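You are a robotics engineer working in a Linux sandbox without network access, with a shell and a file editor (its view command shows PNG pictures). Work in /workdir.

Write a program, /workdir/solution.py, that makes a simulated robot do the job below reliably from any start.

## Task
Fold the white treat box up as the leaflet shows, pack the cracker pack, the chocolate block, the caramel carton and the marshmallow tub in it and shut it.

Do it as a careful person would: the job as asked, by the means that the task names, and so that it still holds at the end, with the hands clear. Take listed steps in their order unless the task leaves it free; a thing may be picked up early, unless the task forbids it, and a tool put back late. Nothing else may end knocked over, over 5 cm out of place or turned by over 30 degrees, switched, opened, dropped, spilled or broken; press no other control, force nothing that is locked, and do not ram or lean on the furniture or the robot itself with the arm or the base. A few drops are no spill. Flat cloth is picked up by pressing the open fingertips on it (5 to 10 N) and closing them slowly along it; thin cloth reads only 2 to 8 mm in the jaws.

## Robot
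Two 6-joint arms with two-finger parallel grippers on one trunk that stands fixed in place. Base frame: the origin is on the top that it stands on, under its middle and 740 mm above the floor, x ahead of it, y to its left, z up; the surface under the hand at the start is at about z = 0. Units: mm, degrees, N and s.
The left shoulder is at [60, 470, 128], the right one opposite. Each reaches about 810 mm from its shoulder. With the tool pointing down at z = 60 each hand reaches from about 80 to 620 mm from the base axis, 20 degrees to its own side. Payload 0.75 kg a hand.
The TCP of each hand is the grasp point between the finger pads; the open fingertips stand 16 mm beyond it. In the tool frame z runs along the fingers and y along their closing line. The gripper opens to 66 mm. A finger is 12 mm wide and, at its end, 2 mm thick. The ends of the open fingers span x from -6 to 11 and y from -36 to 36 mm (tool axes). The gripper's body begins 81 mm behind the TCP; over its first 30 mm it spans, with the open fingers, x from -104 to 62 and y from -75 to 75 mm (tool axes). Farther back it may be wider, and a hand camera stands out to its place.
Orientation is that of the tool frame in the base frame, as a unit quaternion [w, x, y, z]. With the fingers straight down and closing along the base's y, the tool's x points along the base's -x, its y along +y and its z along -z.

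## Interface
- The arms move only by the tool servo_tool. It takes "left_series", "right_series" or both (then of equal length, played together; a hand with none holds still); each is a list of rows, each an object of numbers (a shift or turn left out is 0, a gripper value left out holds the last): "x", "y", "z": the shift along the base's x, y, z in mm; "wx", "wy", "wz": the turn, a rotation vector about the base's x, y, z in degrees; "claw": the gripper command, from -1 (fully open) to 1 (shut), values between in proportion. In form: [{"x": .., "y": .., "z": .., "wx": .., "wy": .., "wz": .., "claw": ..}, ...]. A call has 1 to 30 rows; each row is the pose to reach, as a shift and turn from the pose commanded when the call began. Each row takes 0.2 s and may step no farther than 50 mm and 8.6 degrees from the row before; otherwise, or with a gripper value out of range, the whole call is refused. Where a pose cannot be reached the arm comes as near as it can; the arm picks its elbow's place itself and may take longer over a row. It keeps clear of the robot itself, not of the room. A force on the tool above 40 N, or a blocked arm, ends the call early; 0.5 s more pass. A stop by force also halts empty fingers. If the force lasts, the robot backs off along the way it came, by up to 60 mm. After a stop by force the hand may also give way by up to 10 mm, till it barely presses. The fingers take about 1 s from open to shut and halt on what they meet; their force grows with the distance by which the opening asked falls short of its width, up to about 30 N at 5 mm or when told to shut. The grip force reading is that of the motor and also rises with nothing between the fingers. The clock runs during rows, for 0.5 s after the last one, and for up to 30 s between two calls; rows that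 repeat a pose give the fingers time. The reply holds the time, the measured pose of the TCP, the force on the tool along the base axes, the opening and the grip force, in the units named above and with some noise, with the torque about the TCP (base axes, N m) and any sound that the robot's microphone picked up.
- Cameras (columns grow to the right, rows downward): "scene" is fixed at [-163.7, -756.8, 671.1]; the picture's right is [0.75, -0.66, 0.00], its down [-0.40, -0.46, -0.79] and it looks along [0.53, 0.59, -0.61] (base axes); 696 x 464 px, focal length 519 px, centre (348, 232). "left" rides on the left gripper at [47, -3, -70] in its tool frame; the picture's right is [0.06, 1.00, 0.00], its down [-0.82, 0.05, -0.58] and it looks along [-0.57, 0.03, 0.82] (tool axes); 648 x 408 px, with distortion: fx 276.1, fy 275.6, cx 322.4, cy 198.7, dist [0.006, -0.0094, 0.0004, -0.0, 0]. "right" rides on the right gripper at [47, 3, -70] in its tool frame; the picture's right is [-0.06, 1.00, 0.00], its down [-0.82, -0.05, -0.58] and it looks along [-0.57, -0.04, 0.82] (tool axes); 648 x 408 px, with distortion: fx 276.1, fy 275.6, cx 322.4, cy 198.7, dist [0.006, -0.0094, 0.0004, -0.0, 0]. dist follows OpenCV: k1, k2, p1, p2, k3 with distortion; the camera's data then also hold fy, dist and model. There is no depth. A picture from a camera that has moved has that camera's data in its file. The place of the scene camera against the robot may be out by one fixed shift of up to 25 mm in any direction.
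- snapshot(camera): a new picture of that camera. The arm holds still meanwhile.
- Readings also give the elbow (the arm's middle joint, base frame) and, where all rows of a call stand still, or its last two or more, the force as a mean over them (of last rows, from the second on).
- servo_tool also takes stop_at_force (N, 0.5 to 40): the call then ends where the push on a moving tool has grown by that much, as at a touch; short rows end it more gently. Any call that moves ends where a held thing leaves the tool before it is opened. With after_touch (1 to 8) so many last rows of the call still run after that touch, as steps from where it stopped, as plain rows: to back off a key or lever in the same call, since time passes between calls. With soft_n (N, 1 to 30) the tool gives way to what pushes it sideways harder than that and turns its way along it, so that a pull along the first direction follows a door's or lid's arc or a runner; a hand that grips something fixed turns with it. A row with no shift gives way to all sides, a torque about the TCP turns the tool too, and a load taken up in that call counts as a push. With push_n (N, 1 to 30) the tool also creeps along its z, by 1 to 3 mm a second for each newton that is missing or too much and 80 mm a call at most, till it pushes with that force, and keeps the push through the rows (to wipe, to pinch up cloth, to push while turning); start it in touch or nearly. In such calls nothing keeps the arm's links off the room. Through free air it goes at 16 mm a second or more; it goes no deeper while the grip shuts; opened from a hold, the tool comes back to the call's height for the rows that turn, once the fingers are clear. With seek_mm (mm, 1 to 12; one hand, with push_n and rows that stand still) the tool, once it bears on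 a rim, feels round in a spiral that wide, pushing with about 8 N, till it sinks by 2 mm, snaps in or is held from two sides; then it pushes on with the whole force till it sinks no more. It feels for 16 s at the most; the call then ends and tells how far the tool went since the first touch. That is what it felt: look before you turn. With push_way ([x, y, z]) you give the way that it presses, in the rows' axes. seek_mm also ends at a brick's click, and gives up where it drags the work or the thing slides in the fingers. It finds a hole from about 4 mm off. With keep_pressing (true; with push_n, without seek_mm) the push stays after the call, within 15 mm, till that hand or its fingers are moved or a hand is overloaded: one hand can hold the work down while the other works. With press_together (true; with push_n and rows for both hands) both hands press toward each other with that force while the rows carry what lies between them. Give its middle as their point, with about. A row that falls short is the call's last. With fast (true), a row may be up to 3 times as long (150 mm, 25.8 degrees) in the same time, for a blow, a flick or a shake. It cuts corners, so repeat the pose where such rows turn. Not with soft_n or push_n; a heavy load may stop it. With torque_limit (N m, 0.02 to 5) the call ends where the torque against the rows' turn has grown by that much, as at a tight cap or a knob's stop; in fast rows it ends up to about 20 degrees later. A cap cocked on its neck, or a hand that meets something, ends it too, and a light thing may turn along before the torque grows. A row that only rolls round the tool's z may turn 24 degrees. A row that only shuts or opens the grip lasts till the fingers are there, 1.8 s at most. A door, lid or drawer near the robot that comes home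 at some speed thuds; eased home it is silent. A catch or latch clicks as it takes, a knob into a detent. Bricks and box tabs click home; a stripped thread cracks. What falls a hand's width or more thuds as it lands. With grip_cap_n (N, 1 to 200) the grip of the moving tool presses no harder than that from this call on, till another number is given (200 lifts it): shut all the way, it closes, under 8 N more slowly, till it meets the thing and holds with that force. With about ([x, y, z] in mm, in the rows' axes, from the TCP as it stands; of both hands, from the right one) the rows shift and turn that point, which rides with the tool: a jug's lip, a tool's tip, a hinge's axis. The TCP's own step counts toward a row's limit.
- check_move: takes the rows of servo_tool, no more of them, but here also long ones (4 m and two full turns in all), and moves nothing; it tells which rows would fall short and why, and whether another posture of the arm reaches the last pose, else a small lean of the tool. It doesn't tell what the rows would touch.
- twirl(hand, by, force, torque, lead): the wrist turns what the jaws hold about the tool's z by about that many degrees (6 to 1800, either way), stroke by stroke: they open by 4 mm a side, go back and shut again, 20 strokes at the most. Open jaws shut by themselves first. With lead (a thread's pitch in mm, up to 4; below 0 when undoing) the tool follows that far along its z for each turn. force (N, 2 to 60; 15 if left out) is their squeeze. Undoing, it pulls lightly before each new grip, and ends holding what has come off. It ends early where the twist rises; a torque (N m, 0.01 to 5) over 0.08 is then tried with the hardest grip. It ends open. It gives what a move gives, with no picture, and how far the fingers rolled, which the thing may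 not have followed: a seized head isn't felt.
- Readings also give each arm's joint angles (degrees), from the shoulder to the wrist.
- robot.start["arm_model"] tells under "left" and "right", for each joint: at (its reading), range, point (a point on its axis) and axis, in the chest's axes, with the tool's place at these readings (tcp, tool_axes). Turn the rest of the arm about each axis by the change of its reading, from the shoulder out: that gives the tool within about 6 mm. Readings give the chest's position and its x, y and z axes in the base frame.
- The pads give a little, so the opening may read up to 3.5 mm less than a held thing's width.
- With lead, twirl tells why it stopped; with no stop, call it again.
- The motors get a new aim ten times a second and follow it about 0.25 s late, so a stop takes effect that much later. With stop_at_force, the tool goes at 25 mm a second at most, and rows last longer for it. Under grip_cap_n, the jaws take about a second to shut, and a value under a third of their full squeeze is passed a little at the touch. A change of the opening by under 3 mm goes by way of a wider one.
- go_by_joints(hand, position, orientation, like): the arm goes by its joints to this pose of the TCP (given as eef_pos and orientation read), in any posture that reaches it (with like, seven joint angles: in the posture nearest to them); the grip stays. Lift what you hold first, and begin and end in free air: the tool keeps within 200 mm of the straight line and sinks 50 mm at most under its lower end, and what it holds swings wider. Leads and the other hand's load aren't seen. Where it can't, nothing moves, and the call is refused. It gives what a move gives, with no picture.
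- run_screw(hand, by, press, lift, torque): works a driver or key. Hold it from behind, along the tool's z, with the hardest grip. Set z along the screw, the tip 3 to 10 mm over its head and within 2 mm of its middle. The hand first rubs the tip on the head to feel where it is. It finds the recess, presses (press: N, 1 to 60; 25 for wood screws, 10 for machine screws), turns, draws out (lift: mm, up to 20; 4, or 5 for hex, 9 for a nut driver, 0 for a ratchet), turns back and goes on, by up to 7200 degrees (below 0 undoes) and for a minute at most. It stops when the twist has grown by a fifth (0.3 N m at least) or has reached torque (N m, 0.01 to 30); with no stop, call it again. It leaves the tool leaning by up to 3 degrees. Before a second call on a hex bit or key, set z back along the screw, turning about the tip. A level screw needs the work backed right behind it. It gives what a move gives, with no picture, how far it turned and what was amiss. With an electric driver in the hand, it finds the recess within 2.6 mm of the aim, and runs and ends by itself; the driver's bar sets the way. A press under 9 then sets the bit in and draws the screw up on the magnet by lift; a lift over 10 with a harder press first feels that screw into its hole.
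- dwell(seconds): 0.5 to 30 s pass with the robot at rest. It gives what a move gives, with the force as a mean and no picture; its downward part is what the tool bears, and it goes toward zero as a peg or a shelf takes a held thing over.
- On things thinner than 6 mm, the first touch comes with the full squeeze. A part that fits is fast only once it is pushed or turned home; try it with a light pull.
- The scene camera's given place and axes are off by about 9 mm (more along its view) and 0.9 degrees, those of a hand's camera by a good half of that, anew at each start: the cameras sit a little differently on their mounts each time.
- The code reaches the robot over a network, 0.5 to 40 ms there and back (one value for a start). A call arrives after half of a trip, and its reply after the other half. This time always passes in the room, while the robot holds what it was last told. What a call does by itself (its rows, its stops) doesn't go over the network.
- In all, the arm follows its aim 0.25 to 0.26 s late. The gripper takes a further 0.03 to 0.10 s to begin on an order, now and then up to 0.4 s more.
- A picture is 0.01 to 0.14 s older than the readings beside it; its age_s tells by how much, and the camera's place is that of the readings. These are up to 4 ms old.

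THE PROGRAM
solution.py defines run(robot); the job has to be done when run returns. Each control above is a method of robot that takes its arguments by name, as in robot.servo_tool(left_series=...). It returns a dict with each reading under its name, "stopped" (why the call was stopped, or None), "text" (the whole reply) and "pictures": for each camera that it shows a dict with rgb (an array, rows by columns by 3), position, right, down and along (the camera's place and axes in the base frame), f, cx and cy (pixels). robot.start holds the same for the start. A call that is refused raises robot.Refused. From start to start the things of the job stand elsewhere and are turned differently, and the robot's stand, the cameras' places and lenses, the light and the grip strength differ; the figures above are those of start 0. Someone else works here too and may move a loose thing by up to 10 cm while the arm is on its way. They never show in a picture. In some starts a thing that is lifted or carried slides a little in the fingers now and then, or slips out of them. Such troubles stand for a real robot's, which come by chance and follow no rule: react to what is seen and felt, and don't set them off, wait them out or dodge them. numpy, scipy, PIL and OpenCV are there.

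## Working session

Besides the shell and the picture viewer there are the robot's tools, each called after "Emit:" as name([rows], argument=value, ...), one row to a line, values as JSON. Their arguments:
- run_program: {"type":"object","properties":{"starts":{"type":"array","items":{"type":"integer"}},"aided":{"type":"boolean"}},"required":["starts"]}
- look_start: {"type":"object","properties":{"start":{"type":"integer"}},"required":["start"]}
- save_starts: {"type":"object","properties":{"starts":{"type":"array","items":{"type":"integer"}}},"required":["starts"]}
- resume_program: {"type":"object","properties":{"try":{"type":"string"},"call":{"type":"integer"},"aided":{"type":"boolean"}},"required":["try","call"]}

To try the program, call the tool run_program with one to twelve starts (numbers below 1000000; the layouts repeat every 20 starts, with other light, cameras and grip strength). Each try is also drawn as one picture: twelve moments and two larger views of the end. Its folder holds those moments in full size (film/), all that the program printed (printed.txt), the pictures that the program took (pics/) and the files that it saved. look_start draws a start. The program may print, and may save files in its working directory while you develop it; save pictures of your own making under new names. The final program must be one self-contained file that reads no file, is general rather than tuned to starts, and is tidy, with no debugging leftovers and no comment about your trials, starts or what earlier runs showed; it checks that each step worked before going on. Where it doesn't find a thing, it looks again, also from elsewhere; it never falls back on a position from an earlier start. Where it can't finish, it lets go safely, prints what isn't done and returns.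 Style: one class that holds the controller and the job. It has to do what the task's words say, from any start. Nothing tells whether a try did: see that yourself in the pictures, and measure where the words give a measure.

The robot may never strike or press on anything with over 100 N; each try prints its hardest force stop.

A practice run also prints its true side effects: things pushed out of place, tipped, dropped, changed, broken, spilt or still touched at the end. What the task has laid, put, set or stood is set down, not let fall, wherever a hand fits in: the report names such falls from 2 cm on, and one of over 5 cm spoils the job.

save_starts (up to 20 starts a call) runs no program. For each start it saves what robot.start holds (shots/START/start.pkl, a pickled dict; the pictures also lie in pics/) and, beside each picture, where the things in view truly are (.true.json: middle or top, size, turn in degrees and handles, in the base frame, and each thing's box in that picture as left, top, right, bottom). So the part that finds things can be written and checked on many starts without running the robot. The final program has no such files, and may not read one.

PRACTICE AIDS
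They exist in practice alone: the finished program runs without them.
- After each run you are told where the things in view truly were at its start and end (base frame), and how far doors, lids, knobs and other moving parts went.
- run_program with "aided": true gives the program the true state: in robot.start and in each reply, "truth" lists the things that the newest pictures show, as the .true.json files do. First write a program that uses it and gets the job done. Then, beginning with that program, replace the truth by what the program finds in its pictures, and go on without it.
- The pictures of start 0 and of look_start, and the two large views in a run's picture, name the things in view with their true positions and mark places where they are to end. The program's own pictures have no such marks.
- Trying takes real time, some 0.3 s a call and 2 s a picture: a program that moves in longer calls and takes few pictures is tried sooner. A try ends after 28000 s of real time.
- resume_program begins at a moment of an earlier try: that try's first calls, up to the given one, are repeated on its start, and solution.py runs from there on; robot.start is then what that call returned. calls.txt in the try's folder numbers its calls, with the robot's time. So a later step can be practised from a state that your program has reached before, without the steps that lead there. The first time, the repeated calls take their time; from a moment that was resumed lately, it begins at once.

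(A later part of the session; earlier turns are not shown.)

```bash
cd /workdir; cat src/a_head.py; cat src/d_treats.py
```

```text
"""Folds the white treat box, packs the four treats in it and shuts it.

Units are mm, degrees and N. A hand's pose is that of the point between its fingertips.
The box frame lies under the middle of the box's floor, y toward the front wall, z up.
"""
from contextlib import suppress
from itertools import product
from types import SimpleNamespace

import cv2
import numpy as np
from scipy.optimize import least_squares
from scipy.spatial.transform import Rotation


def vec(*values):
    return np.array(values, float)


def sin(angle):
    return np.sin(np.radians(angle))


def cos(angle):
    return np.cos(np.radians(angle))


def atan2(y, x):
    return np.degrees(np.arctan2(y, x))


def norm(v):
    return np.linalg.norm(v, axis=-1)


def normal(along):
    """Unit vectors across directions in a picture."""
    return along[:, ::-1] * (-1, 1) / (norm(along)[:, None] + 1e-9)


def wrap(angle, period=360):
    return (angle + period / 2) % period - period / 2


def rot(x=0., y=0., z=0.):
    """Matrix of a rotation vector."""
    return cv2.Rodrigues(np.radians(vec(x, y, z)))[0]


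def rotvec(matrix):
    return np.degrees(Rotation.from_matrix(matrix).as_rotvec())


def ray(angle):
    """Direction in the box's y-z plane: 0 is to the front, 90 is up."""
    return vec(0, cos(angle), sin(angle))


def placed(pose, points):
    """Points of a thing that stands at (x, y, yaw), in the base frame."""
    return np.asarray(points, float) @ rot(z=pose[2]).T + (pose[0], pose[1], 0)


def mirrored(half):
    return half + [(-x, y) for x, y in half[::-1]]


# The arms. Their soft joints give way by SAG and COMPLIANCE (degrees per N m) and FRICTION.
LEFT, RIGHT = HANDS = "left", "right"
SIDE, OTHER = {LEFT: -1, RIGHT: 1}, {LEFT: RIGHT, RIGHT: LEFT}
SHOULDER = {LEFT: vec(60, 470, 128), RIGHT: vec(60, -470, 128)}
UPPER_ARM, FOREARM, HAND, FINGERTIP = vec(59.55, 0, 300), 300, 199.75, 16
JOINT_LOW, JOINT_HIGH = vec(-172, -101, 14, -172, -102, -172), vec(172, 67, 175, 172, 123, 172)
SAG = vec(0, -.145, -.12, -.5, -.25, 0)
FRICTION = vec(.05, .75, .38, .14, .28, .25)
COMPLIANCE = vec(.43, .24, .22, .6, .3, 2)
OPEN = 66
UP, NO_FORCE = vec(0, 0, 1), vec(0, 0, 0)
DOWN = np.diag([-1., 1, -1])
ACROSS = {hand: rot(z=90 * SIDE[hand]) @ DOWN for hand in HANDS}
FINGER = np.array([(-2, 32, 17), (12, 32, 17), (12, 37, 17), (-17, 32, -45), (21, 60, -45)])
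GRIPPER = np.array([*product((-6, 11), (-36, 36), (0,)), *product((-15, 20), (-58, 58), (-60,)),
                    *product((-30, 30), (-75, 0, 75), (-95, -130)),
                    *product((-110, 70), (-25, 25), (-85, -140)),
                    *product((-35, 35), (-35, 35), (-215,))], float)
OFF_PEDESTAL = np.where(abs(GRIPPER[:, 0]) < 35, 120, 90)

# The card: for each panel its parent, a point of its crease, the way out from it, its outline.
CARD = 3
PANELS = {
    "floor": (None, None, None, mirrored([(91.5, -96.6), (91.5, 96.5)])),
    "front wall": ("floor", (0, 96.5), (0, 1), mirrored([(92.5, 96.5), (92.5, 144.4)])),
    "wall top": ("front wall", (0, 144.4), (0, 1), mirrored([(88.4, 144.4), (88.4, 151.3)])),
    "inner wall": ("wall top", (0, 151.3), (0, 1), mirrored(
        [(88.4, 151.3), (85.7, 197.3), (67.5, 197.3), (65.3, 200.2), (34.7, 200.2),
         (32.5, 197.3)])),
    "back wall": ("floor", (0, -96.6), (0, -1), mirrored([(91.4, -144.4), (91.4, -96.6)])),
    "lid": ("back wall", (0, -144.4), (0, -1), mirrored([(87.6, -327), (87.6, -144.4)])),
    "flap": ("lid", (0, -327), (0, -1), mirrored([(71, -368.2), (82.9, -327)])),
}
HANDED_PANELS = {
    "side": ("floor", (91.5, 0), (1, 0), [(91.5, -94), (139.3, -94), (139.3, 94), (91.5, 94)]),
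    "front ear": ("{} side", (91.5, 93.3), (0, 1),
                  [(94.4, 94), (137.3, 94), (137.2, 133), (127.4, 153), (94.4, 153)]),
    "back ear": ("{} side", (91.5, -93.3), (0, -1),
                 [(94.4, -148.5), (127.6, -148.5), (137.3, -128.5), (137.3, -94), (94.4, -94)]),
    "wing": ("lid", (87.6, -235), (1, 0),
             [(87.6, -321.5), (127, -305.7), (127, -194), (119, -178.5), (111, -166.5),
              (102, -156.5), (94, -152), (87.6, -151)]),
}
FLANK = {"far": 1, "near": -1}
PANELS.update({
    f"{flank} {name}": (parent.format(flank), (s * at[0], at[1]), (s * out[0], out[1]),
                        [(s * x, y) for x, y in outline[::s]])
    for flank, s in FLANK.items() for name, (parent, at, out, outline) in HANDED_PANELS.items()})
FOLDS = {"side": range(0, 100, 3), "ear": range(-39, 130, 3), "wing": range(0, 135, 3),
         "flap": range(0, 100, 3), "wall": (*range(0, 75, 4), 89), "top": range(0, 95, 7),
         "lid": range(-2, 98, 4)}
SLOTS = [(s * x, 89.75) for s in (1, -1) for x in (38, 46, 54, 62)]
WALL, LID = 47.9, 182.6
FRONT, BACK = vec(0, 96.5, CARD / 2), vec(0, -96.6, CARD / 2)
PRESS, PULL, MOST_TILT = 18, 4, 43
BODY_PLACE, LID_PLACE = vec(250, -75, 0), vec(285, 75, 0)
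ASIDE = {"far": vec(-20, 0, 0), "near": vec(20, 0, 0)}

# The treats: size, place in the box, colour against the white card, light (1) or dark (-1) print,
# and the lines of print on their tops as (half length, place, height).
TREATS = {
    "cracker pack": SimpleNamespace(
        size=(70, 52, 30), place=(-36, -36), colour=(.4, .56, .8), ink=1,
        lines=((17, 12.5, 7), (27, 2, 7), (24, -10.5, 1), (24, -16, 1))),
    "chocolate block": SimpleNamespace(
        size=(74, 40, 19), place=(34, 38), colour=(.54, .38, .28), ink=1,
        lines=((11, 10.5, 6.5), (28, .5, 6.5), (26, -8, 1), (26, -12.5, 1))),
    "caramel carton": SimpleNamespace(
        size=(52, 46, 30), place=(-40, 38), colour=(.9, .6, .21), ink=-1,
        lines=((9.5, 10, 5), (20, 2, 5), (18, -9, 1), (18, -14.5, 1))),
    "marshmallow tub": SimpleNamespace(
        size=(54, 54, 36), place=(38, -36), colour=(1, .73, .86), ink=-1,
        lines=((12, 4, 5), (17, -3, 5))),
}
TUB = "marshmallow tub"

    # ------------------------------------------------------------------ finding the treats

    def plan(self, view, centre, radius, z, cell):
        """A square of the plane at height z as a view shows it: points, colours, free part."""
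        span = np.arange(-radius, radius, cell)
        grid = np.stack(np.meshgrid(centre[0] + span, centre[1] + span, z), -1)[:, :, 0]
        pixels = self.project(view, grid)
        return (grid, self.pick(view.colour, pixels) / self.white[view.hand],
                self.pick(view.free, pixels))

    @staticmethod
    def edge_field(image, faint):
        """Directions of an image's edges as doubled angles; all but faint edges count alike."""
        down, across = np.gradient(np.atleast_3d(image), axis=(0, 1))
        field = np.dstack([(across ** 2 - down ** 2).sum(2), 2 * (across * down).sum(2)])
        return np.float32(field / ((across ** 2 + down ** 2).sum(2, keepdims=True) + faint ** 2))

    def patterns(self, name, yaw, cell):
        """The print on a treat's top and the edge field of its outline, turned by yaw."""
        treat, (ink, top) = TREATS[name], np.zeros((2, 401, 401), np.float32)
        for half, y, height in treat.lines:
            corners = np.rint(200 + 4 * np.array([(-half, y - height / 2), (half, y + height / 2)]))
            cv2.rectangle(ink, *corners.astype(int), 1, -1)
        corner = 2 * np.array(treat.size[:2])
        if name == TUB:
            cv2.circle(top, (200, 200), corner[0], 1, -1)
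        else:
            cv2.rectangle(top, 200 - corner, 200 + corner, 1, -1)
            cv2.rectangle(ink, 212 - corner, 188 + corner, 1, 5)

        def turned(image, margin):
            half = int(((corner[0] if name == TUB else norm(corner)) / 4 + margin) / cell)
            turn = cv2.getRotationMatrix2D((200, 200), -yaw, 1 / (4 * cell))
            turn[:, 2] += half - 200
            return cv2.warpAffine(cv2.GaussianBlur(image, (0, 0), 6), turn, (2 * half + 1,) * 2)

        return turned(ink, -3), self.edge_field(turned(top, 5), .3 * cell)

    def match_treat(self, view, name, centre, radius, cell=2.):
        """Best match of a treat's print, outline and colour near a place: its score and pose.
        The hue counts for more than the colour itself, since glare leaves it as it is."""
        treat = TREATS[name]
        grid, colour, free = self.plan(view, centre, radius + 50, treat.size[2], cell)

        def blur(image, width):
            return cv2.GaussianBlur(image, (0, 0), width / cell)

        red = colour[..., 0] + .1
        paper = cv2.morphologyEx(red, cv2.MORPH_OPEN if treat.ink > 0 else cv2.MORPH_CLOSE,
                                 cv2.getStructuringElement(cv2.MORPH_ELLIPSE, (int(11 / cell) | 1,) * 2))
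        in_shadow = min(.8, view.place[2] / 300)
        ink = blur(abs(np.log(red / paper)) * free * ((paper > in_shadow) | (treat.ink > 0)), 1.2)
        off = np.log((blur(colour, 7) + .25) / (vec(*treat.colour) + .25))
        same_colour = blur(free / (1 + off.var(2) / .004 + off.mean(2) ** 2 / .09), 7)
        tint, hue = (c - np.mean(c, -1, keepdims=True) for c in (blur(colour, 9), treat.colour))
        pure = (tint @ hue / norm(hue)).clip(0) ** 2
        same_hue = blur(free, 9) * pure / (16 * norm(tint) ** 2 - 15 * pure + .03 ** 2)
        window = self.patterns(name, 0, cell)[0].shape
        spread = np.sqrt(abs(cv2.blur(ink ** 2, window) - cv2.blur(ink, window) ** 2) + .025 ** 2)
        edges = self.edge_field(np.log(colour + .15), .03 * cell) * free[..., None]
        best = 0, centre
        for yaw in np.arange(0, 360, 4 * cell):
            label, outline = self.patterns(name, yaw, cell)
            printed = cv2.matchTemplate(ink, label, cv2.TM_CCOEFF) / (label.size * label.std())
            shaped = cv2.matchTemplate(edges, outline, cv2.TM_CCORR) / norm(outline).sum()
            both = (np.pad(printed, len(label) // 2) / spread).clip(0) * np.pad(shaped, len(outline) // 2)
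            score = np.sqrt(both.clip(0)) * (.3 + .2 * same_colour + .5 * same_hue)
            if score.max() > best[0]:
                best = score.max(), vec(*grid.reshape(-1, 3)[score.argmax(), :2], yaw)
        return best

    def spot_treat(self, name, views):
        """Poses at which a treat seems to lie in these views, the likeliest first."""
        matches = sorted((self.match_treat(view, name, view.place, 330) for view in views),
                         key=lambda match: -match[0])
        poses = []
        for score, pose in matches:
            if score > .35 and all(norm((pose - other)[:2]) > 40 for other in poses):
                poses.append(pose)
        return poses[:3]

    def bare_spots(self, views):
        """Places on the table as (x, y, distance to the nearest thing that is no treat)."""
        total = count = 1e-5
        for view in views:
            grid, colour, free = self.plan(view, (300, 150), 400, 0, 4)
            weight = (free * (view.place[2] / norm(grid - view.place)) ** 8)[..., None]
            total, count = total + weight * colour, count + weight
        table = cv2.GaussianBlur(100 * np.log(total / count + .1) + 231, (0, 0), 2).astype(np.uint8)
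        odd = cv2.absdiff(table, cv2.medianBlur(table, 41)).max(2)
        edges = cv2.morphologyEx(table, cv2.MORPH_GRADIENT, np.ones((5, 5))).max(2)
        brink = (edges > 25) & (grid[..., 0] > 400)
        bare = (odd < 24) & ~brink & (table.max(2) > 120)
        for pose in self.treats.values():
            bare |= norm(grid[..., :2] - pose[:2]) < 62
        gap = 4 * cv2.distanceTransform(bare.astype(np.uint8), cv2.DIST_L2, 5)
        return np.dstack([grid[..., :2], gap])[::3, ::3].reshape(-1, 3)

    # ------------------------------------------------------------------ moving the treats

    def merit(self, hand, tip, tool):
        """How well a hand can work in a pose near the table; below zero if it cannot."""
        if not all(self.reachable(hand, tip + z * UP, tool, 8) for z in (0, 115)):
            return -1
        q = self.inverse(hand, tip + 60 * UP, tool)
        strain = 2 * max(0, 65 - q[2]) + abs(q[5]) / 50
        return 200 + min(self.room(tip, tool), 50) - strain - 300 * (1 + tool[2, 2])

    @staticmethod
    def grip_pose(name, pose, lean):
        """Fingertip point and tool axes for holding a treat by its long sides."""
        tool = rot(z=pose[2]) @ rot(y=lean) @ DOWN
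        return placed(pose, (4 - 8 * sin(lean), 0, TREATS[name].size[2] / 4 + 1)), tool

    def choose_grip(self, name, pose):
        """Hand, turn and lean with which a treat is taken best: the left hand if it can."""
        for hand in HANDS:
            merit, turn, lean = max(
                (self.merit(hand, *self.grip_pose(name, pose + turn * UP, lean)), turn, lean)
                for turn in (np.arange(0, 360, 15) - pose[2] if name == TUB else (0, 180))
                for lean in (0, -10, 10, -20, 20))
            if merit > 0:
                return hand, turn, lean
        return None

    def draw_near(self, name, pose):
        """Drags a treat that lies too far off to be gripped toward the nearer arm, by its top."""
        hand = min(HANDS, key=lambda hand: norm((pose - SHOULDER[hand])[:2]))
        bearing = rot(z=atan2(*(pose - SHOULDER[hand])[1::-1]))
        tool, top, back = bearing @ rot(y=-32) @ DOWN, (TREATS[name].size[2] + 4) * UP, -bearing[:, 0]
        above = placed(pose, top + 60 * UP) + 20 * back
        if not self.reachable(hand, above, tool, 5):
            return pose
        self.stand_by(OTHER[hand])
        self.travel(hand, above, tool, over=85)
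        score, seen = self.match_treat(self.look(hand), name, pose, 40)
        if score < .42:
            return pose
        tip = placed(seen, top)
        self.approach(hand, (tip + 14 * UP, tool, 24))
        self.move(hand, (tip, tool), (tip, tool, 24, -7 * UP), (tip, tool, 24, 4 * back - 7 * UP),
                  (tip + 70 * back, tool), step=5)
        self.move(hand, (tip + 70 * back + 20 * UP, tool, 24, NO_FORCE), step=10)
        return seen + 70 * back

    def inspect(self, name, pose):
        """Hovers over a treat till two looks agree on its pose; None if it is not there."""
        sure = False
        for aside, height in (0, 110), (0, 85), (45, 110), (90, 115), (-25, 100), (25, 85), (0, 85):
            if self.choose_grip(name, pose) is None:
                pose = self.draw_near(name, pose)
            grip = self.choose_grip(name, pose)
            if grip is None:
                return None
            hand, turn, lean = grip
            tip, tool = self.grip_pose(name, pose + turn * UP, lean)
            tip, shifted = tip + height * UP, tip + height * UP + aside * tool[:, 0] * (1, 1, 0)
            if (self.reachable(hand, shifted, tool, 5)
                    and self.room(shifted, tool) > min(20, self.room(tip, tool) - 10)):
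                tip = shifted
            self.stand_by(OTHER[hand])
            self.travel(hand, tip, tool, over=85)
            view = self.look(hand)
            score, seen = self.match_treat(view, name, pose, 130)
            agrees = score > .28 and norm((seen - pose)[:2]) < 8
            if agrees and (sure or score > .42) and height < 110:
                return self.match_treat(view, name, seen, 6, 1.)[1]
            if score > .38:
                pose, sure = seen, True
        return None

    def guesses(self, name):
        """Where a treat was seen last, then where new surveys of the table suggest."""
        if name in self.treats:
            yield self.treats[name]
        for hand in HANDS:
            yield from self.spot_treat(name, self.survey(hand))

    def find_treat(self, name):
        for guess in self.guesses(name):
            pose = self.inspect(name, guess)
            if pose is not None and self.choose_grip(name, pose):
                self.treats[name] = pose
                return pose
        raise InterruptedError(f"the {name} is not to be seen")

    def glance(self, hand, tip, tool):
        """Looks down on a place; False if a treat has been moved there since it was last seen."""
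        self.travel(hand, tip + 90 * UP, tool, over=85)
        view = self.look(hand)
        for name, pose in self.treats.items():
            score, seen = self.match_treat(view, name, tip, 110)
            if score > .42 and norm((seen - tip)[:2]) < 80 and norm((seen - pose)[:2]) > 15:
                self.treats[name] = seen
                if norm((self.find_treat(name) - pose)[:2]) > 15:
                    return False
        return True

    def take(self, hand, name, tip, tool, height):
        """Goes down to a treat, with a last look from just above it, and lifts it."""
        self.stand_by(OTHER[hand])
        self.travel(hand, tip + 60 * UP, tool, over=85)
        self.approach(hand, (tip + 38 * UP, tool))
        score, seen = self.match_treat(self.look(hand), name, tip, 30)
        if score < .2 - self.attempt / 100 or norm((seen - self.treats[name])[:2]) > 8:
            raise InterruptedError(f"the {name} is no longer under the hand")
        self.move(hand, (tip, tool), step=5, settle=4)
        if norm(self.pose(hand)[0] - tip) > 8:
            raise InterruptedError(f"the fingers do not get down round the {name}")
        self.move(hand, (tip, tool, 0), settle=3, grip_cap_n=20)
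        self.held = hand, name
        if self.holding():
            self.move(hand, (tip + height * UP, tool), step=20)
        if not self.holding():
            raise InterruptedError(f"the {name} is not in the hand")

    def carry(self, name, grip, target, height):
        """Moves a treat to a pose. If it bears on something there, it goes back where it was."""
        hand, turn, lean = grip
        ends = [self.grip_pose(name, pose, lean) for pose in (target, self.treats[name] + turn * UP)]
        if self.glance(hand, *ends[0]):
            self.take(hand, name, *ends[1], height)
            for tip, tool in ends:
                self.travel(hand, tip + height * UP, tool, 0, over=tip[2] + height)
                self.approach(hand, (tip + (height - 12) * UP, tool))
                self.move(hand, (tip + 8 * UP, tool), step=9, settle=3)
                if self.pose(hand)[0][2] < tip[2] + 16:
                    break
            self.let_go()

    def holding(self):
        return bool(self.held) and abs(self.opening(self.held[0]) + 3 - TREATS[self.held[1]].size[1]) < 9

    def let_go(self):
        """Sets down what is held, eases the fingers open and lifts both hands clear."""
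        if self.held:
            hand, name = self.held
            tip, tool = self.goal[hand][:2]
            self.treats[name] = vec(tip[0], tip[1], atan2(-tool[0, 1], tool[1, 1]))
            low = vec(tip[0], tip[1], self.grip_pose(name, tip, 0)[0][2] - 1)
            with suppress(InterruptedError):
                if self.holding():
                    self.move(hand, (low, tool, 0), step=5, settle=3)
            self.held = None
        for hand in HANDS:
            tip, tool = self.goal[hand][:2]
            if tip[2] < 100:
                self.move(hand, (tip, tool, min(self.opening(hand) + 11, OPEN), NO_FORCE), jaw=OPEN,
                          settle=4, slippery=True, grip_cap_n=200)
                self.move(hand, (vec(tip[0], tip[1], 100), tool), step=15, slippery=True)

    @staticmethod
    def off_work_space(points):
        """How far points lie from the ground over which the box's middle moves."""
        return norm(points[..., :2] - np.clip(points[..., :2], (200, -500), (350, 75)))

    def spare_pose(self, name, grip):
        """The nearest bare spot outside the work space or, for the right hand, in easy reach of
        the left one."""
        hand, turn, lean = grip
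        pose, spots = self.treats[name], self.spots
        gap = np.min([spots[:, 2]] + [norm((spots - other)[:, :2]) - 42
                                      for key, other in self.treats.items() if key != name], 0)
        reach = norm((spots - SHOULDER[LEFT])[:, :2])
        fit = (gap > 35) & (reach > 170) & (reach < 560) & (spots[:, 0] > 10)
        if hand == LEFT:
            fit &= (self.off_work_space(spots) > 158) & (abs(spots[:, 1] - 270) < 110)
        gap = np.minimum(gap, self.off_stands(spots[:, 0], spots[:, 1], 100) - 65)
        cost = norm((spots - pose)[:, :2]) + 30 * np.maximum(0, 55 - gap)
        for x, y, _ in spots[fit][cost[fit].argsort()]:
            merit, change = max(
                (self.merit(hand, *self.grip_pose(name, (x, y, pose[2] + turn + change), lean))
                 - abs(change) / 15, change) for change in range(-180, 180, 30))
            if merit > 170:
                return vec(x, y, pose[2] + turn + change)
        raise InterruptedError(f"there is no room to set the {name} aside")

    def find_treats(self):
        """Finds the treats, the bare spots round them and the lane between the leaflet stands."""
        views = self.survey(LEFT)
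        for name in TREATS:
            for pose in self.spot_treat(name, views)[:1]:
                self.treats[name] = pose
        for name in TREATS:
            self.find_treat(name)
        self.spots = self.bare_spots(views)
        x, y, gap = self.spots.T
        taken, middle = y[(abs(x - 575) <= 6) & (gap < 8)], np.mean(self.lane)
        self.lane = taken[taken < middle].max(initial=-200), taken[taken > middle].min(initial=500)
        return True

    def set_aside(self, name):
        pose = self.find_treat(name)
        grip = self.choose_grip(name, pose)
        if self.off_work_space(pose) > 150 and pose[1] > 0:
            return True
        self.carry(name, grip, self.spare_pose(name, grip), 46)
        return False

    def clear_work_space(self):
        return all(self.set_aside(name) for name in TREATS)

    def pack(self, name):
        pose = self.find_treat(name)
        places = [placed(self.box, (*TREATS[name].place, self.box[2] + turn)) for turn in (0, 180)]
        miss = wrap(pose - places[0], vec(9999, 9999, 180)) * (1, 1, .5 * (name != TUB))
        if norm(miss) < 8 + .7 * self.attempt:
            return True
        grip = hand, _, lean = self.choose_grip(name, pose)
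        place = max(places, key=lambda place: self.merit(LEFT, *self.grip_pose(name, place, lean)))
        self.carry(name, grip, place if hand == LEFT else self.spare_pose(name, grip), 66)
        return False

    def pack_treats(self):
        self.locate(LEFT, 0, 85, ACROSS[LEFT], height=100)
        return all(self.pack(name) for name in TREATS)
```

```bash
cd /workdir/src; python endpics.py 091; cat b_arm.py; cat x14.py x8.py x2.py; cat ../mk.sh mk.sh fin.sh 2>/dev/null; cat dbg.py
```

```text
class TreatBoxJob:
    """Drives the two arms and does the job."""

    def __init__(self, robot):
        self.robot = robot
        self.reading = robot.start
        self.heard = ""
        self.offsets = {hand: np.zeros(12) for hand in HANDS}
        self.mount, self.command, self.goal, self.drift = {}, {}, {}, {}
        for hand in HANDS:
            picture = robot.start["pictures"][hand]
            tip, axes = self.forward(hand, self.joints(hand))[:2]
            lens = np.column_stack([picture[key] for key in ("right", "down", "along")])
            self.mount[hand] = (picture["position"] - tip) @ axes, rot(*rotvec(axes.T @ lens))
            self.rebase(hand)
        self.rim, self.card_map = self.sample_card()
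        self.angles = dict.fromkeys(PANELS, 0.)
        self.box = None
        self.sightings, self.blank_poses = [], []
        self.white, self.treats = dict.fromkeys(HANDS, 1), {}
        self.spots = self.held = None
        self.lane = 150, 400
        self.attempt = 0

    # ------------------------------------------------------------------ arm model

    @staticmethod
    def forward(hand, q):
        """Fingertip point, tool axes, and each joint's place and axis."""
        s = SIDE[hand]
        upper = rot(z=s * q[0]) @ rot(y=q[1])
        fore = upper @ rot(y=q[2])
        bent = fore @ rot(z=s * q[3]) @ rot(y=q[4])
        tool = bent @ rot(z=s * q[5])
        elbow = SHOULDER[hand] + upper @ UPPER_ARM
        wrist = elbow + FOREARM * fore[:, 2]
        places = np.array([SHOULDER[hand], SHOULDER[hand], elbow, wrist, wrist, wrist])
        axes = np.array([s * UP, upper[:, 1], upper[:, 1], s * fore[:, 2], bent[:, 1],
                         s * tool[:, 2]])
        return wrist + (HAND + FINGERTIP) * tool[:, 2], tool, places, axes

    @staticmethod
    def inverse(hand, tip, tool):
        """Joint angles of a pose; NaN beyond the arm's length."""
        wrist = tip - (HAND + FINGERTIP) * tool[:, 2] - SHOULDER[hand]
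        upper, crook = norm(UPPER_ARM), atan2(UPPER_ARM[0], UPPER_ARM[2])
        bend = (wrist @ wrist - upper ** 2 - FOREARM ** 2) / (2 * upper * FOREARM)
        if abs(bend) > 1:
            return np.full(6, np.nan)
        bend = np.degrees(np.arccos(bend))
        swing = atan2(wrist[1], wrist[0])
        lift = (atan2(norm(wrist[:2]), wrist[2])
                - atan2(FOREARM * sin(bend), upper + FOREARM * cos(bend)))
        m = (rot(z=swing) @ rot(y=lift + bend)).T @ tool
        s = SIDE[hand]
        return vec(s * swing, lift - crook, bend + crook, s * atan2(m[1, 2], m[0, 2]),
                   atan2(norm(m[:2, 2]), m[2, 2]), s * atan2(m[2, 1], -m[2, 0]))

    def reachable(self, hand, tip, tool, margin=0):
        q = self.inverse(hand, tip, tool)
        return bool(np.all((q > JOINT_LOW + margin) & (q < JOINT_HIGH - margin)))

    def give(self, hand, q, force=NO_FORCE):
        """How far the joints give way under the arm's weight and a push of the fingertips."""
        tip, tool, places, axes = self.forward(hand, q)
        weight = np.zeros(6)
        for joints, mass, centre in ((2, .8, places[1:3].mean(0)), (4, .74, places[2:4].mean(0)),
                                     (5, .9, places[3] + 80 * tool[:, 2])):
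            weight[:joints] -= 9.81e-3 * mass * np.cross(axes, centre - places)[:joints, 2]
        return SAG * weight + COMPLIANCE * (np.cross(axes, tip - places) @ force) / 1000

    def joints(self, hand):
        tool = Rotation.from_quat(np.roll(self.reading[hand + "_orientation"], -1)).as_matrix()
        return self.inverse(hand, self.reading[hand + "_eef_pos"] + FINGERTIP * tool[:, 2], tool)

    def pose(self, hand):
        return self.forward(hand, self.joints(hand) + self.offsets[hand][:6])[:2]

    def opening(self, hand):
        return float(self.reading[hand + "_grip_width"])

    def off_stands(self, x, y, z):
        """How far points lie before the leaflet stands, or inside the lane between them."""
        return np.maximum(430 + .7 * z - x, np.minimum(y - self.lane[0], self.lane[1] - y))

    def room(self, tip, tool):
        """Gap between the hand and the trunk behind it or the leaflet stands ahead of it."""
        x, y, z = (GRIPPER @ tool.T + tip).T
        return min(np.hypot(x + .3 * z, y).min() - 45, self.off_stands(x, y, z).min())

    # ------------------------------------------------------------------ motion

    def rebase(self, hand):
        """Takes up the motion from where the hand has come to rest."""
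        q = self.joints(hand)
        self.command[hand] = self.forward(hand, q + self.give(hand, q))[:2]
        self.goal[hand] = (*self.pose(hand), self.opening(hand), NO_FORCE)
        self.drift[hand] = np.zeros(6)

    def approach(self, hand, *waypoints):
        """Moves through free air; the next moves make up for what the hand misses its goal by."""
        self.move(hand, *waypoints, step=20, settle=3)
        tip, tool = self.pose(hand)
        place, axes = self.command[hand]
        self.command[hand] = place + tip - self.goal[hand][0], axes @ self.goal[hand][1].T @ tool

    def interpolate(self, ways, step, turn, jaw):
        """Cuts the hands' waypoints (tip, axes, opening, force; None keeps) into equal rows."""
        paths = {hand: [self.goal[hand]] for hand in ways}
        for i in range(max(map(len, ways.values()))):
            legs, rows = {}, 1
            for hand, way in ways.items():
                old = paths[hand][-1]
                new = [o if n is None else n
                       for o, n in zip(old, (*way[min(i, len(way) - 1)], None, None, None))]
                leg = new[0] - old[0], rotvec(new[1] @ old[1].T), new[2] - old[2], new[3] - old[3]
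                rows = max(rows, norm(leg[0]) / step, norm(leg[1]) / turn, abs(leg[2]) / jaw,
                           norm(leg[3]) / 6)
                legs[hand] = old, leg
            for hand, (old, leg) in legs.items():
                paths[hand] += [(old[0] + f * leg[0], rot(*(f * leg[1])) @ old[1],
                                 old[2] + f * leg[2], old[3] + f * leg[3])
                                for f in np.linspace(0, 1, int(np.ceil(rows)) + 1)[1:]]
        return paths

    def commands(self, hand, path, settle):
        """Poses to command so that the soft arm follows a path and pushes as it says."""
        last, out = self.inverse(hand, *path[0][:2]), [self.command[hand]]
        for i, (tip, tool, _, force) in enumerate(path[1:], 2):
            q = self.inverse(hand, tip, tool)
            if not self.reachable(hand, tip, tool, -3):
                raise InterruptedError(f"the {hand} hand cannot reach {tip.round()}")
            self.drift[hand] = np.clip(self.drift[hand] + (q - last) / .15, -1, 1)
            if settle and i == len(path):
                self.drift[hand] = np.zeros(6)
            last = q
            aim = q - self.offsets[hand][:6] + self.give(hand, q, force)
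            tip, tool = self.forward(hand, aim + FRICTION * self.drift[hand])[:2]
            shift, turn = tip - out[-1][0], rotvec(tool @ out[-1][1].T)
            share = 1 / max(1, norm(shift) / 46, norm(turn) / 8)
            out.append((out[-1][0] + share * shift, rot(*(share * turn)) @ out[-1][1]))
        return out[1:]

    def row(self, hand, tip, tool, opening):
        place, axes = self.command[hand]
        shift = tip - place - FINGERTIP * (tool[:, 2] - axes[:, 2])
        values = *shift, *rotvec(tool @ axes.T), np.clip(1 - 2 * opening / OPEN, -1, 1)
        return dict(zip(("x", "y", "z", "wx", "wy", "wz", "claw"), map(float, values)))

    def move_both(self, ways, step=35, turn=6.5, jaw=14, settle=2, slippery=False, **options):
        """Moves hands through their waypoints. A stop slackens both arms and raises
        InterruptedError. If only the card left the jaws in a slippery move, the other hand takes
        up its push again and the move goes on."""
        paths = {hand: path + path[-1:] * settle
                 for hand, path in self.interpolate(ways, step, turn, jaw).items()}
        poses = {hand: self.commands(hand, paths[hand], settle) for hand in ways}
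        done, total = 0, max(map(len, poses.values()))
        while done < total:
            end = min(done + 30, total)
            series = {hand + "_series": [self.row(hand, *poses[hand][i], paths[hand][i + 1][2])
                                         for i in range(done, end)] for hand in ways}
            self.reading = self.robot.servo_tool(**series, **options)
            self.heard += str(self.reading.get("heard") or "")
            stop = self.reading["stopped"]
            for hand in ways:
                self.command[hand], self.goal[hand] = poses[hand][end - 1], paths[hand][end]
                if (any(key.startswith(hand + " hand out of reach") for key in self.reading)
                        and norm(self.pose(hand)[0] - self.goal[hand][0]) > 18):
                    stop = f"the {hand} hand falls short"
            if stop:
                holds = {hand: [self.goal[hand]] for hand in HANDS
                         if hand not in ways and self.goal[hand][3].any()}
                for hand in HANDS:
                    self.rebase(hand)
                if not (slippery and "left the tool" in stop):
                    raise InterruptedError(stop)
                if holds:
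                    self.move_both(holds)
            rows_run = [int(word) for word in (stop or "").split() if word.isdigit()]
            done = done + max(rows_run[0], 1) if rows_run else end

    def move(self, hand, *waypoints, **options):
        self.move_both({hand: waypoints}, **options)

    def travel(self, hand, tip, tool, opening=OPEN, force=NO_FORCE, over=110):
        """Goes up to a safe height, across and round the trunk, and down to a pose."""
        here, axes = self.goal[hand][:2]
        start, end = (vec(p[0], p[1], max(p[2], over)) for p in (here, tip))
        if not self.reachable(hand, end, tool, -3):
            raise InterruptedError(f"the {hand} hand cannot reach {end.round()}")
        start = start if self.reachable(hand, start, axes, -3) else here
        q0, q1 = self.inverse(hand, start, axes), self.inverse(hand, end, tool)
        way = [(start, None, None, NO_FORCE)]
        stages = int(max(abs(q1 - q0).max() / 25, norm(end - start) / 60))
        for f in np.linspace(0, 1, stages + 2)[1:-1]:
            on_arc, turned = self.forward(hand, q0 + f * (q1 - q0))[:2]
            on_line = start + f * (end - start)
            if norm(on_line[:2]) < 160:
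                on_line[0] = np.sqrt(160 ** 2 - on_line[1] ** 2)
            bearings = [atan2(*(point - SHOULDER[hand])[1::-1]) for point in (on_line, on_arc)]
            stage = on_line, rot(z=bearings[0] - bearings[1]) @ turned
            near = abs(self.inverse(hand, *stage) - q0 - f * (q1 - q0)).max() < 90
            way.append(stage if near and self.reachable(hand, *stage, 5) else (on_arc, turned))
        self.move(hand, *way, (end, tool, opening), (tip, tool, opening, force), settle=1)

    def stand_by(self, hand):
        """Takes a hand out of the other one's way and view."""
        tip = vec(250, -330 * SIDE[hand], 220)
        if norm(self.goal[hand][0] - tip) > 5:
            self.travel(hand, tip, ACROSS[hand])

    def at(self, x, y, z, tool=None, opening=None, force=None):
        """Waypoint from a pose and a force in the box frame."""
        turn = rot(z=self.box[2])
        return (placed(self.box, (x, y, z)), None if tool is None else turn @ tool, opening,
                None if force is None else turn @ vec(*force))
def experiment(j):
    rng=np.random.default_rng(0); out=[]; R=j.robot.r
    j.stand_by(RIGHT); j.travel(LEFT,vec(170,260,130),rot(z=-62)@DOWN); t0=time.time()
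    while len(out)<260:
        a=rng.uniform(-105,-35); d=rng.uniform(130,235); p=vec(60+d*cos(a),470+d*sin(a),a+rng.uniform(-170,170)); lean=rng.choice((0,0,-10,10,-20,20))
        if not out: p=vec(102,314,43); lean=0
        tip,tool=j.grip_pose('caramel carton',p,lean)
        if j.merit(LEFT,tip,tool)<0: continue
        q0,q1=j.inverse(LEFT,*j.goal[LEFT][:2]),j.inverse(LEFT,tip+90*UP,tool)
        way=[j.forward(LEFT,q0+f*(q1-q0))[:2] for f in (.5,1)]+[(tip+z*UP,tool) for z in (40,0)]
        try: r=R.check_move(left_series=[j.row(LEFT,*w,OPEN) for w in way])
        except R.Refused as e: r={'text':'REFUSED '+str(e)}
        out.append((tip,tool,{k:v for k,v in r.items() if k!='pictures'}))
        if len(out)<7: j.say(p,lean,r['text'][:500])
    pickle.dump(out,open('checks.pkl','wb'))
def experiment(j): j.play('setting the treats')
def experiment(j): j.play()
#!/bin/bash
cd /workdir/src; cat [a-h]_*.py dbg.py "$@" > ../solution.py
#!/bin/bash
cd /workdir/src; cat [a-h]_*.py z_run.py > ../solution.py

# ======================================================================= dev harness
import pickle,time,traceback
np.set_printoptions(precision=1,suppress=True,linewidth=200)
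TN={'far side':'left side','near side':'right side','far front ear':'left front ear','near front ear':'right front ear','front wall':'front wall','wall top':'wall top','inner wall':'inner wall','far back ear':'left back ear','near back ear':'right back ear','back wall':'back wall','lid':'lid','far wing':'left lid wing','near wing':'right lid wing','flap':'lid flap'}
SN=dict(zip(TN,'LS RS LFE RFE FW WT IW LBE RBE BW LID LW RW FL'.split()))
def truebox(truth):
    th={t['name']:t for t in truth}; b0=th.get('white treat box')
    if not b0: return None
    a=[(0,0)]; b=[b0['centre'][:2]]
    for k,v in {'left side':(91.5,0),'right side':(-91.5,0),'front wall':(0,96.5),'back wall':(0,-96.6)}.items():
        if 'white treat box '+k in th: a.append(v); b.append(th['white treat box '+k]['pivot'][:2])
    a=np.array(a,float);b=np.array(b); U=a-a.mean(0);V=b-b.mean(0); y=b0['yaw']+180
    yaw=atan2((U[:,0]*V[:,1]-U[:,1]*V[:,0]).sum()+3000*sin(y),(U*V).sum()+3000*cos(y))
    return np.r_[b.mean(0)-rot(z=yaw)[:2,:2]@a.mean(0),yaw]
class Spy:
    def __init__(s,robot):
        s.r=robot; s.start=robot.start; s.Refused=robot.Refused; s.n=0; s.log=[]; s.job=None; s.th={}; s.box=None; s.told={}; s.out=open('out.txt','w'); s.verbose=0
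        s.keep('start',robot.start)
    def say(s,*a): print(s.n,*a,file=s.out,flush=True)
    def ang(s,n): return s.th.get('white treat box '+TN[n],{'now':0})['now']
    def tell(s):
        new={SN[n]:s.ang(n) for n in TN if abs(s.ang(n)-s.told.get(SN[n],0))>2}; s.told.update(new)
        return ' '.join('%s%.0f'%kv for kv in new.items() if kv[1]>0 or kv[0][-1]!='E')
    def keep(s,tag,r):
        d={k:v for k,v in r.items() if k!='text'}; d['tag']=tag; d['n']=s.n
        d['pictures']={c:{k:v for k,v in p.items() if k!='rgb'} for c,p in r.get('pictures',{}).items()}
        for t in r.get('truth',[]): s.th[t['name']]=t
        b=truebox(r.get('truth',[]))
        if b is not None: s.box=b
        d['tbox']=s.box; d['tang']={n:s.ang(n) for n in TN}; s.log.append(d); return r
    def before(s):
        j=s.job; s.log[-1]['state']=pickle.dumps(({k:v for k,v in vars(j).items() if k not in('robot','reading','rim','card_map','sightings')and(k!='spots' or s.n<260)},s.n,s.th,s.box)); s.n+=1
    def servo_tool(s,**k):
        s.before(); r=s.keep('move',s.r.servo_tool(**k))
        if r['stopped'] or r.get('heard'): s.say('!',(r['stopped'] or '')[:88].replace('the force on the tool passed its limit','').replace('(the readi','').split('; the comm')[0].replace('stopped in ','').replace('the held thing ',''),r.get('heard') or '',s.tell())
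        return r
    def snapshot(s,**k): s.before(); return s.keep('snap',s.r.snapshot(**k))
    def dwell(s,**k): s.before(); return s.keep('dwell',s.r.dwell(**k))
class Dev(TreatBoxJob):
    def __init__(s,robot,state=None):
        spy=Spy(robot); spy.job=s
        if state:
            d,spy.n,spy.th,spy.box=pickle.loads(bytes.fromhex(state)); spy.log[0]['n']=spy.n; vars(s).update(d); s.robot=spy; s.reading=robot.start; s.rim,s.card_map=s.sample_card(); s.sightings=[]
        else: super().__init__(spy)
    def say(s,*a): s.robot.say(*a)
    def move_both(s,ways,**k):
        try: super().move_both(ways,**k)
        finally:
            if k.get('grip_cap_n')==12 and s.lift: s.robot.log[-1]['lift']=s.lift
            if s.robot.verbose:
                b=s.robot.box if s.robot.box is not None else s.box; R=rot(z=b[2]); r=s.reading
                s.say(' '.join(''.join(' %s %s off %s F%.0f w%.1f g%.0f'%(h[0].upper(),(s.pose(h)[0]-placed(s.box,NO_FORCE))@R,(s.pose(h)[0]-s.goal[h][0])@R,norm(np.array(r[h+'_force'])),r[h+'_grip_width'],r[h+'_finger_force']) for h in ways).split()),'|',s.robot.tell())
    def calibrate_on(s,views,doubt):
        b=s.box; n=len(s.sightings); r=super().calibrate_on(views,doubt)
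        s.shift=wrap(s.box-s.robot.box) if s.robot.box is not None else None
        s.say('cal',r,[sum(x.hand==h for x in s.sightings[n:]) for h in HANDS],'box',s.box,'shift',s.shift,'res %.2f'%np.median(s.adjust(s.sightings))); return r
    def fit_box(s,views,panels,doubt):
        r=s.robot
        if r.box is not None: r.snapshot(camera='scene')
        r.log[-1]['fit']=(len(views),panels,s.box.copy(),dict(s.angles))
        ok=super().fit_box(views,panels,doubt); P=list(panels)+['inner wall']*('wall top' in panels)
        if r.box is not None:
            e=s.box-r.box-s.shift; e[2]=wrap(e[2]); bad=[SN[n]+'~%.0f/%.0f'%(s.angles[n],r.ang(n)) for n in P if abs(s.angles[n]-r.ang(n))>(4 if len(P)<2 else 15)]
            s.note+=' |'+r.tell()+(' ERR%s'%e.round().astype(int) if norm(e)>6 else '')+' '.join(['']+bad)
            if globals().get('CHEAT') and (norm(e)>6 or bad or not ok):
                s.box=r.box+s.shift; s.box[2]=wrap(s.box[2]); s.angles.update({n:r.ang(n) for n in P}); ok=True
        else: s.note+=' |'+' '.join('%.0f'%s.angles[n] for n in P)
        if getattr(s,'share',1)<.55 and len(panels)<2 or not ok: s.note+=' share%.2f'%s.share
        return ok
    def stroke(s,hand,tool,crease,out,length,start,*a):
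        s.lift=start<6 and (([k for k,p in PANELS.items() if p[1]==tuple(crease) and k!='wall top']+['inner wall'])[0],hand,s.attempt); super().stroke(hand,tool,crease,out,length,start,*a)
    def slide(s,*a):
        r=super().slide(*a); s.note+=' slide'*r; return r
    def carry(s,name,grip,target,height): s.note+=' '+grip[0][0]; super().carry(name,grip,target,height)
    def draw_near(s,n,p):
        r=super().draw_near(n,p); s.note+=' draw%s%s'%(n[:2],r.astype(int) if r is not p else '-'); return r
    def glance(s,*a):
        r=super().glance(*a); s.note+=' moved'*(not r); return r
    def match_treat(s,v,n,c,r,*a):
        m=super().match_treat(v,n,c,r,*a)
        if r==30: s.note+='(%s%.0f,%.0f)'%(n[:2],100*m[0],norm((m[1]-s.treats[n])[:2]))
        return m
    def refine(s,*a,**k):
        r=super().refine(*a,**k); s.share=r[2]; return r
    def survey(s,h): s.note+=' survey'; return super().survey(h)
    def recover(s,t):
        s.note+=' !%d %s'%(s.robot.n,'force' if 'the force on' in str(t) else str(t)[:50])
        for _ in range(3):
            with suppress(InterruptedError): return s.let_go()
    def play(s,upto=None):
        for k,(title,n,step,*a) in enumerate(s.steps()):
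            if k<getattr(s,'k',0): continue
            s.k=k; s.note=''; n0=s.robot.n
            try: ok=s.persist(n,step,*a)
            finally: print(n0,'#'+''.join(w[0] for w in title.split() if w!='the')+s.note,file=s.robot.out,flush=True)
            if not ok: s.say('FAILED'); return
            if upto and upto in title: return
        for h in HANDS: s.stand_by(h)
        s.say('DONE t=%.0f'%s.reading['t'])
def run(robot):
    j=Dev(robot,globals().get('STATE'))
    try: experiment(j)
    except Exception: j.say("".join(l for l in traceback.format_exc().splitlines(True) if "^^" not in l and "nix" not in l)[-900:])
    finally: j.robot.before(); pickle.dump(j.robot.log,open('log.pkl','wb'))
```

View /workdir/tmp/a.png

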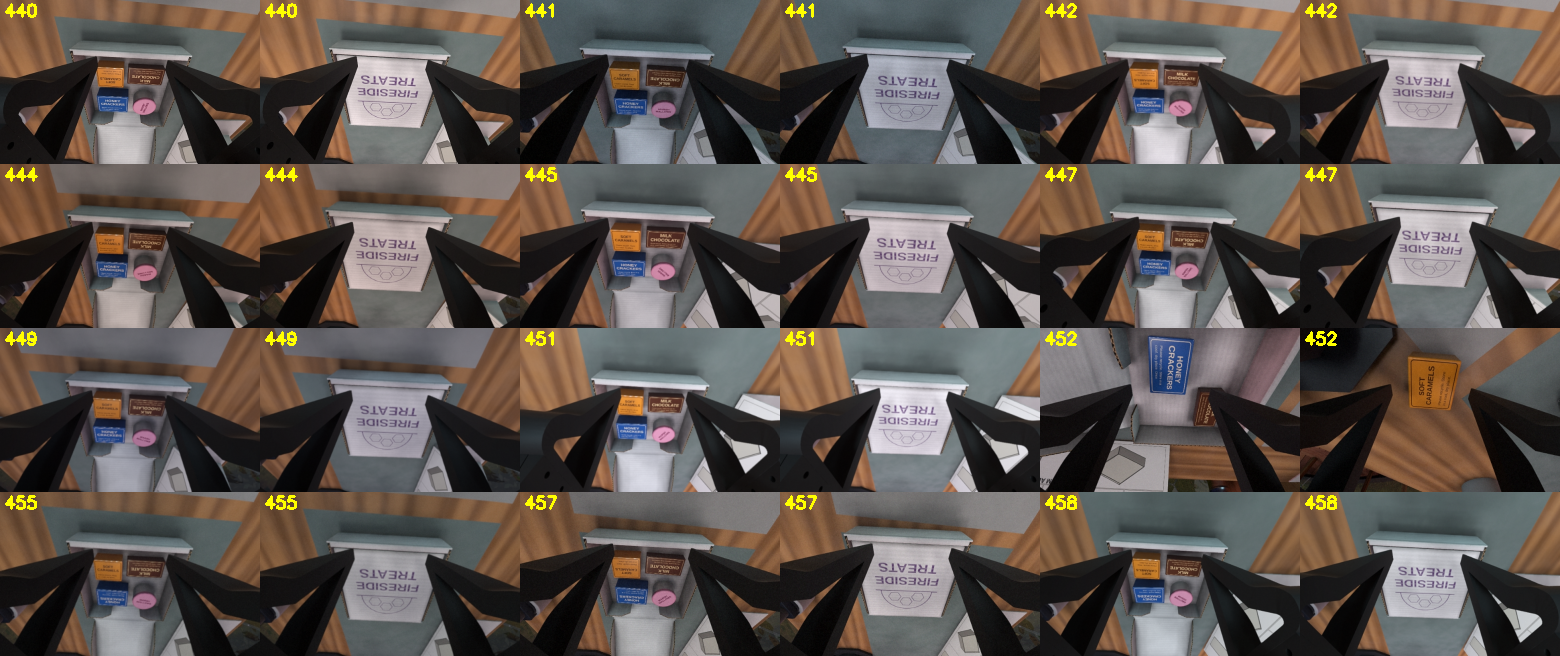

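```bash
cd /workdir/src; python - <<'E'
from ed import *
sub('b_arm.py',"self.sightings, self.blank_poses = [], []","self.sightings, self.blank_poses, self.grips_tried = [], [], []")
between('d_treats.py',"    def merit(","    @staticmethod\n    def grip_pose",'''    def merit(self, hand, tip, tool):
        """How well a hand can work in a pose near the table; below zero if it cannot. A pose
        counts for less each time that a grip has been tried in it."""
        if (not all(self.reachable(hand, tip + z * UP, tool, 8) for z in (0, 115))
                or any(norm((GRIPPER @ tool.T + tip - SHOULDER[hand])[:, :2]) < OFF_PEDESTAL)):
            return -1
        q = self.inverse(hand, tip + 60 * UP, tool)
        tries = sum(norm(tip - old) < 10 and abs(tool - axes).max() < .08
                    for old, axes in self.grips_tried)
        strain = 2 * max(0, 65 - q[2]) + abs(q[5]) / 50 + 10 * tries
        return 200 + min(self.room(tip, tool), 50) - strain - 300 * (1 + tool[2, 2])

''')
E
cat ed.py; sed -n '/def merit/,/def choose_grip/p' d_treats.py; cat load.py; sed -n '/def persist/,$p' f_fold.py | head -120
```

```text
def sub(f,a,b,cnt=1):
    s=open(f).read(); assert a in s,(f,a); open(f,'w').write(s.replace(a,b,cnt))
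def between(f,a,b,new):
    s=open(f).read(); i=s.index(a); j=s.index(b,i) if b else len(s); open(f,'w').write(s[:i]+new+s[j:])
    def merit(self, hand, tip, tool):
        """How well a hand can work in a pose near the table; below zero if it cannot. A pose
        counts for less each time that a grip has been tried in it."""
        if (not all(self.reachable(hand, tip + z * UP, tool, 8) for z in (0, 115))
                or any(norm((GRIPPER @ tool.T + tip - SHOULDER[hand])[:, :2]) < OFF_PEDESTAL)):
            return -1
        q = self.inverse(hand, tip + 60 * UP, tool)
        tries = sum(norm(tip - old) < 10 and abs(tool - axes).max() < .08
                    for old, axes in self.grips_tried)
        strain = 2 * max(0, 65 - q[2]) + abs(q[5]) / 50 + 10 * tries
        return 200 + min(self.room(tip, tool), 50) - strain - 300 * (1 + tool[2, 2])

    @staticmethod
    def grip_pose(name, pose, lean):
        """Fingertip point and tool axes for holding a treat by its long sides."""
        tool = rot(z=pose[2]) @ rot(y=lean) @ DOWN
        return placed(pose, (4 - 8 * sin(lean), 0, TREATS[name].size[2] / 4 + 1)), tool

    def choose_grip(self, name, pose):
import pickle,sys,time,glob,json,os
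exec(''.join(open(f).read() for f in sorted(glob.glob('/workdir/src/[a-h]_*.py'))))
np.set_printoptions(precision=1,suppress=True,linewidth=200)
def job(l):
    J=TreatBoxJob.__new__(TreatBoxJob); vars(J).update(pickle.loads(l['state'])[0]); J.rim,J.card_map=RIM; return J
RIM=TreatBoxJob.sample_card()
def load(d,only=None,final=True):
    """job at the end of a try, and its views (each with .n, .tbox, .tang, .log)"""
    L=pickle.load(open(d+'/log.pkl','rb')); J=job(L[-1]); V=[]
    files=sorted(glob.glob(d+'/pics/*.png'),key=lambda f:int(os.path.basename(f).split('_')[0])); snaps=[l for l in L if l['tag']=='snap']; files=files[len(files)-len(snaps):]; k=0
    for l in L:
        if 'left_eef_pos' in l: J.reading=l
        if l['tag']=='snap':
            (h,p),=l['pictures'].items(); f=files[k]; k+=1
            if h=='scene' or only and not only(l['n']): continue
            p=dict(p,rgb=cv2.imread(f)[...,::-1]); v=J.view(h,p); v.n=l['n']; v.tbox=l['tbox']; v.tang=l['tang']; v.log=l; v.file=f; V.append(v)
    return J,V,L
def mont(ims,cols,sc=1,out='/workdir/tmp/a.png'):
    ims=[np.ascontiguousarray(i) for i in ims]
    while len(ims)%cols: ims.append(ims[0]*0)
    cv2.imwrite(out,cv2.resize(np.vstack([np.hstack(ims[k:k+cols]) for k in range(0,len(ims),cols)]).clip(0,255).astype('u1')[...,::-1],None,fx=sc,fy=sc,interpolation=cv2.INTER_AREA))
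    def persist(self, attempts, step, *arguments):
        for self.attempt in range(attempts):
            try:
                if step(*arguments):
                    return True
            except (InterruptedError, ValueError, self.robot.Refused) as trouble:
                self.recover(trouble)
        return False

    def recover(self, trouble):
        print("Starting the step anew:", trouble)
        for _ in range(3):
            with suppress(InterruptedError, self.robot.Refused):
                return self.let_go()
```

```bash
cd /workdir/src; python - <<'E'
from ed import *
between('d_treats.py',"    def draw_near(","    def inspect(",'''    def drag(self, name, pose):
        """Drags a treat that lies too far from the nearer arm, or too close to it, by its top."""
        hand = min(HANDS, key=lambda hand: norm((pose - SHOULDER[hand])[:2]))
        x, y, _ = pose - SHOULDER[hand]
        lean, sense = (-32, -1) if np.hypot(x, y) > 300 else (12, 1)
        bearing, top = rot(z=atan2(y, x)), (TREATS[name].size[2] + 2 - 2 * sense) * UP
        tool, way = bearing @ rot(y=lean) @ DOWN, sense * bearing[:, 0]
        above, shift = placed(pose, top + 60 * UP) + 20 * way, (60 - 10 * sense) * way
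        if not self.reachable(hand, above, tool, 5):
            return pose
        self.stand_by(OTHER[hand])
        self.travel(hand, above, tool, over=85)
        score, seen = self.match_treat(self.look(hand), name, pose, 40)
        if score < .42:
            return pose
        tip = placed(seen, top)
        self.approach(hand, (tip + 14 * UP, tool, 24))
        self.move(hand, (tip, tool), (tip, tool, 24, -7 * UP), (tip, tool, 24, 4 * way - 7 * UP),
                  (tip + shift, tool), step=5)
        self.move(hand, (tip + shift + 20 * UP, tool, 24, NO_FORCE), step=10)
        return seen + shift

''')
sub('d_treats.py',"self.draw_near(name, pose)","self.drag(name, pose)")
sub('d_treats.py','''lifts it."""
        self.stand_by(OTHER[hand])''','''lifts it."""
        self.grips_tried.append((tip, tool))
        self.stand_by(OTHER[hand])''')
sub('d_treats.py',"(reach > 170)","(reach > 190)")
sub('dbg.py',"draw_near","drag",9)
E
python - <<'E'
from load import *
J=TreatBoxJob.__new__(TreatBoxJob); J.lane=150,400; J.grips_tried=[]
C=pickle.load(open('/workdir/runs/092_start452/checks.pkl','rb'))
import collections
cnt=collections.Counter()
for tip,tool,r in C:
    t=r['text']; bad='body' in t or 'short' in t and 'no row' not in t.lower()
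    ok=J.merit(LEFT,tip,tool)>0
    cnt[(t[:40] if 'REFUSED' in t else 'body' in t),ok]+=1
    if 'body' in t and ok: print(tip,rotvec(tool@DOWN.T),(norm((GRIPPER @ tool.T + tip - SHOULDER[LEFT])[:, :2]) - OFF_PEDESTAL).min().round(),t[:260])
print(cnt)
print(C[3][2]['text'][:300])
# grips near the pedestal
for d in (130,150,170,190,210):
    row=[]
    for a in (-100,-75,-50,-20):
        gs=[J.choose_grip('caramel carton',vec(60+d*cos(a),470+d*sin(a),a+y)) for y in range(0,180,15)]
        row.append(''.join('-' if g is None else g[0][0] for g in gs))
    print(d,row)
print(J.choose_grip('caramel carton',vec(102,314,43)))
E
```

```text
Counter({(False, np.True_): 109, (True, False): 95, (False, False): 56})
left hand would fall short: row 3, 4 (row 3: the arm would meet the robot's body; short by 23.0 mm and 0.0 degrees; no clear posture reaches the last pose from here; it does with the tool turned by [27.0, 13.0, 0.0] degrees about the base axes)
130 ['l-----------', 'l-----------', 'l-----------', 'l-----------']
150 ['lll-------ll', 'lll-------ll', 'lll-------ll', 'lll-------ll']
170 ['llll-----lll', 'llll-----lll', 'llll-----lll', 'llll-----lll']
190 ['llllll-lllll', 'llllll-lllll', 'llllll-lllll', 'llllll-lllll']
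210 ['llllllllllll', 'llllllllllll', 'llllllllllll', 'llllllllllll']
None
```

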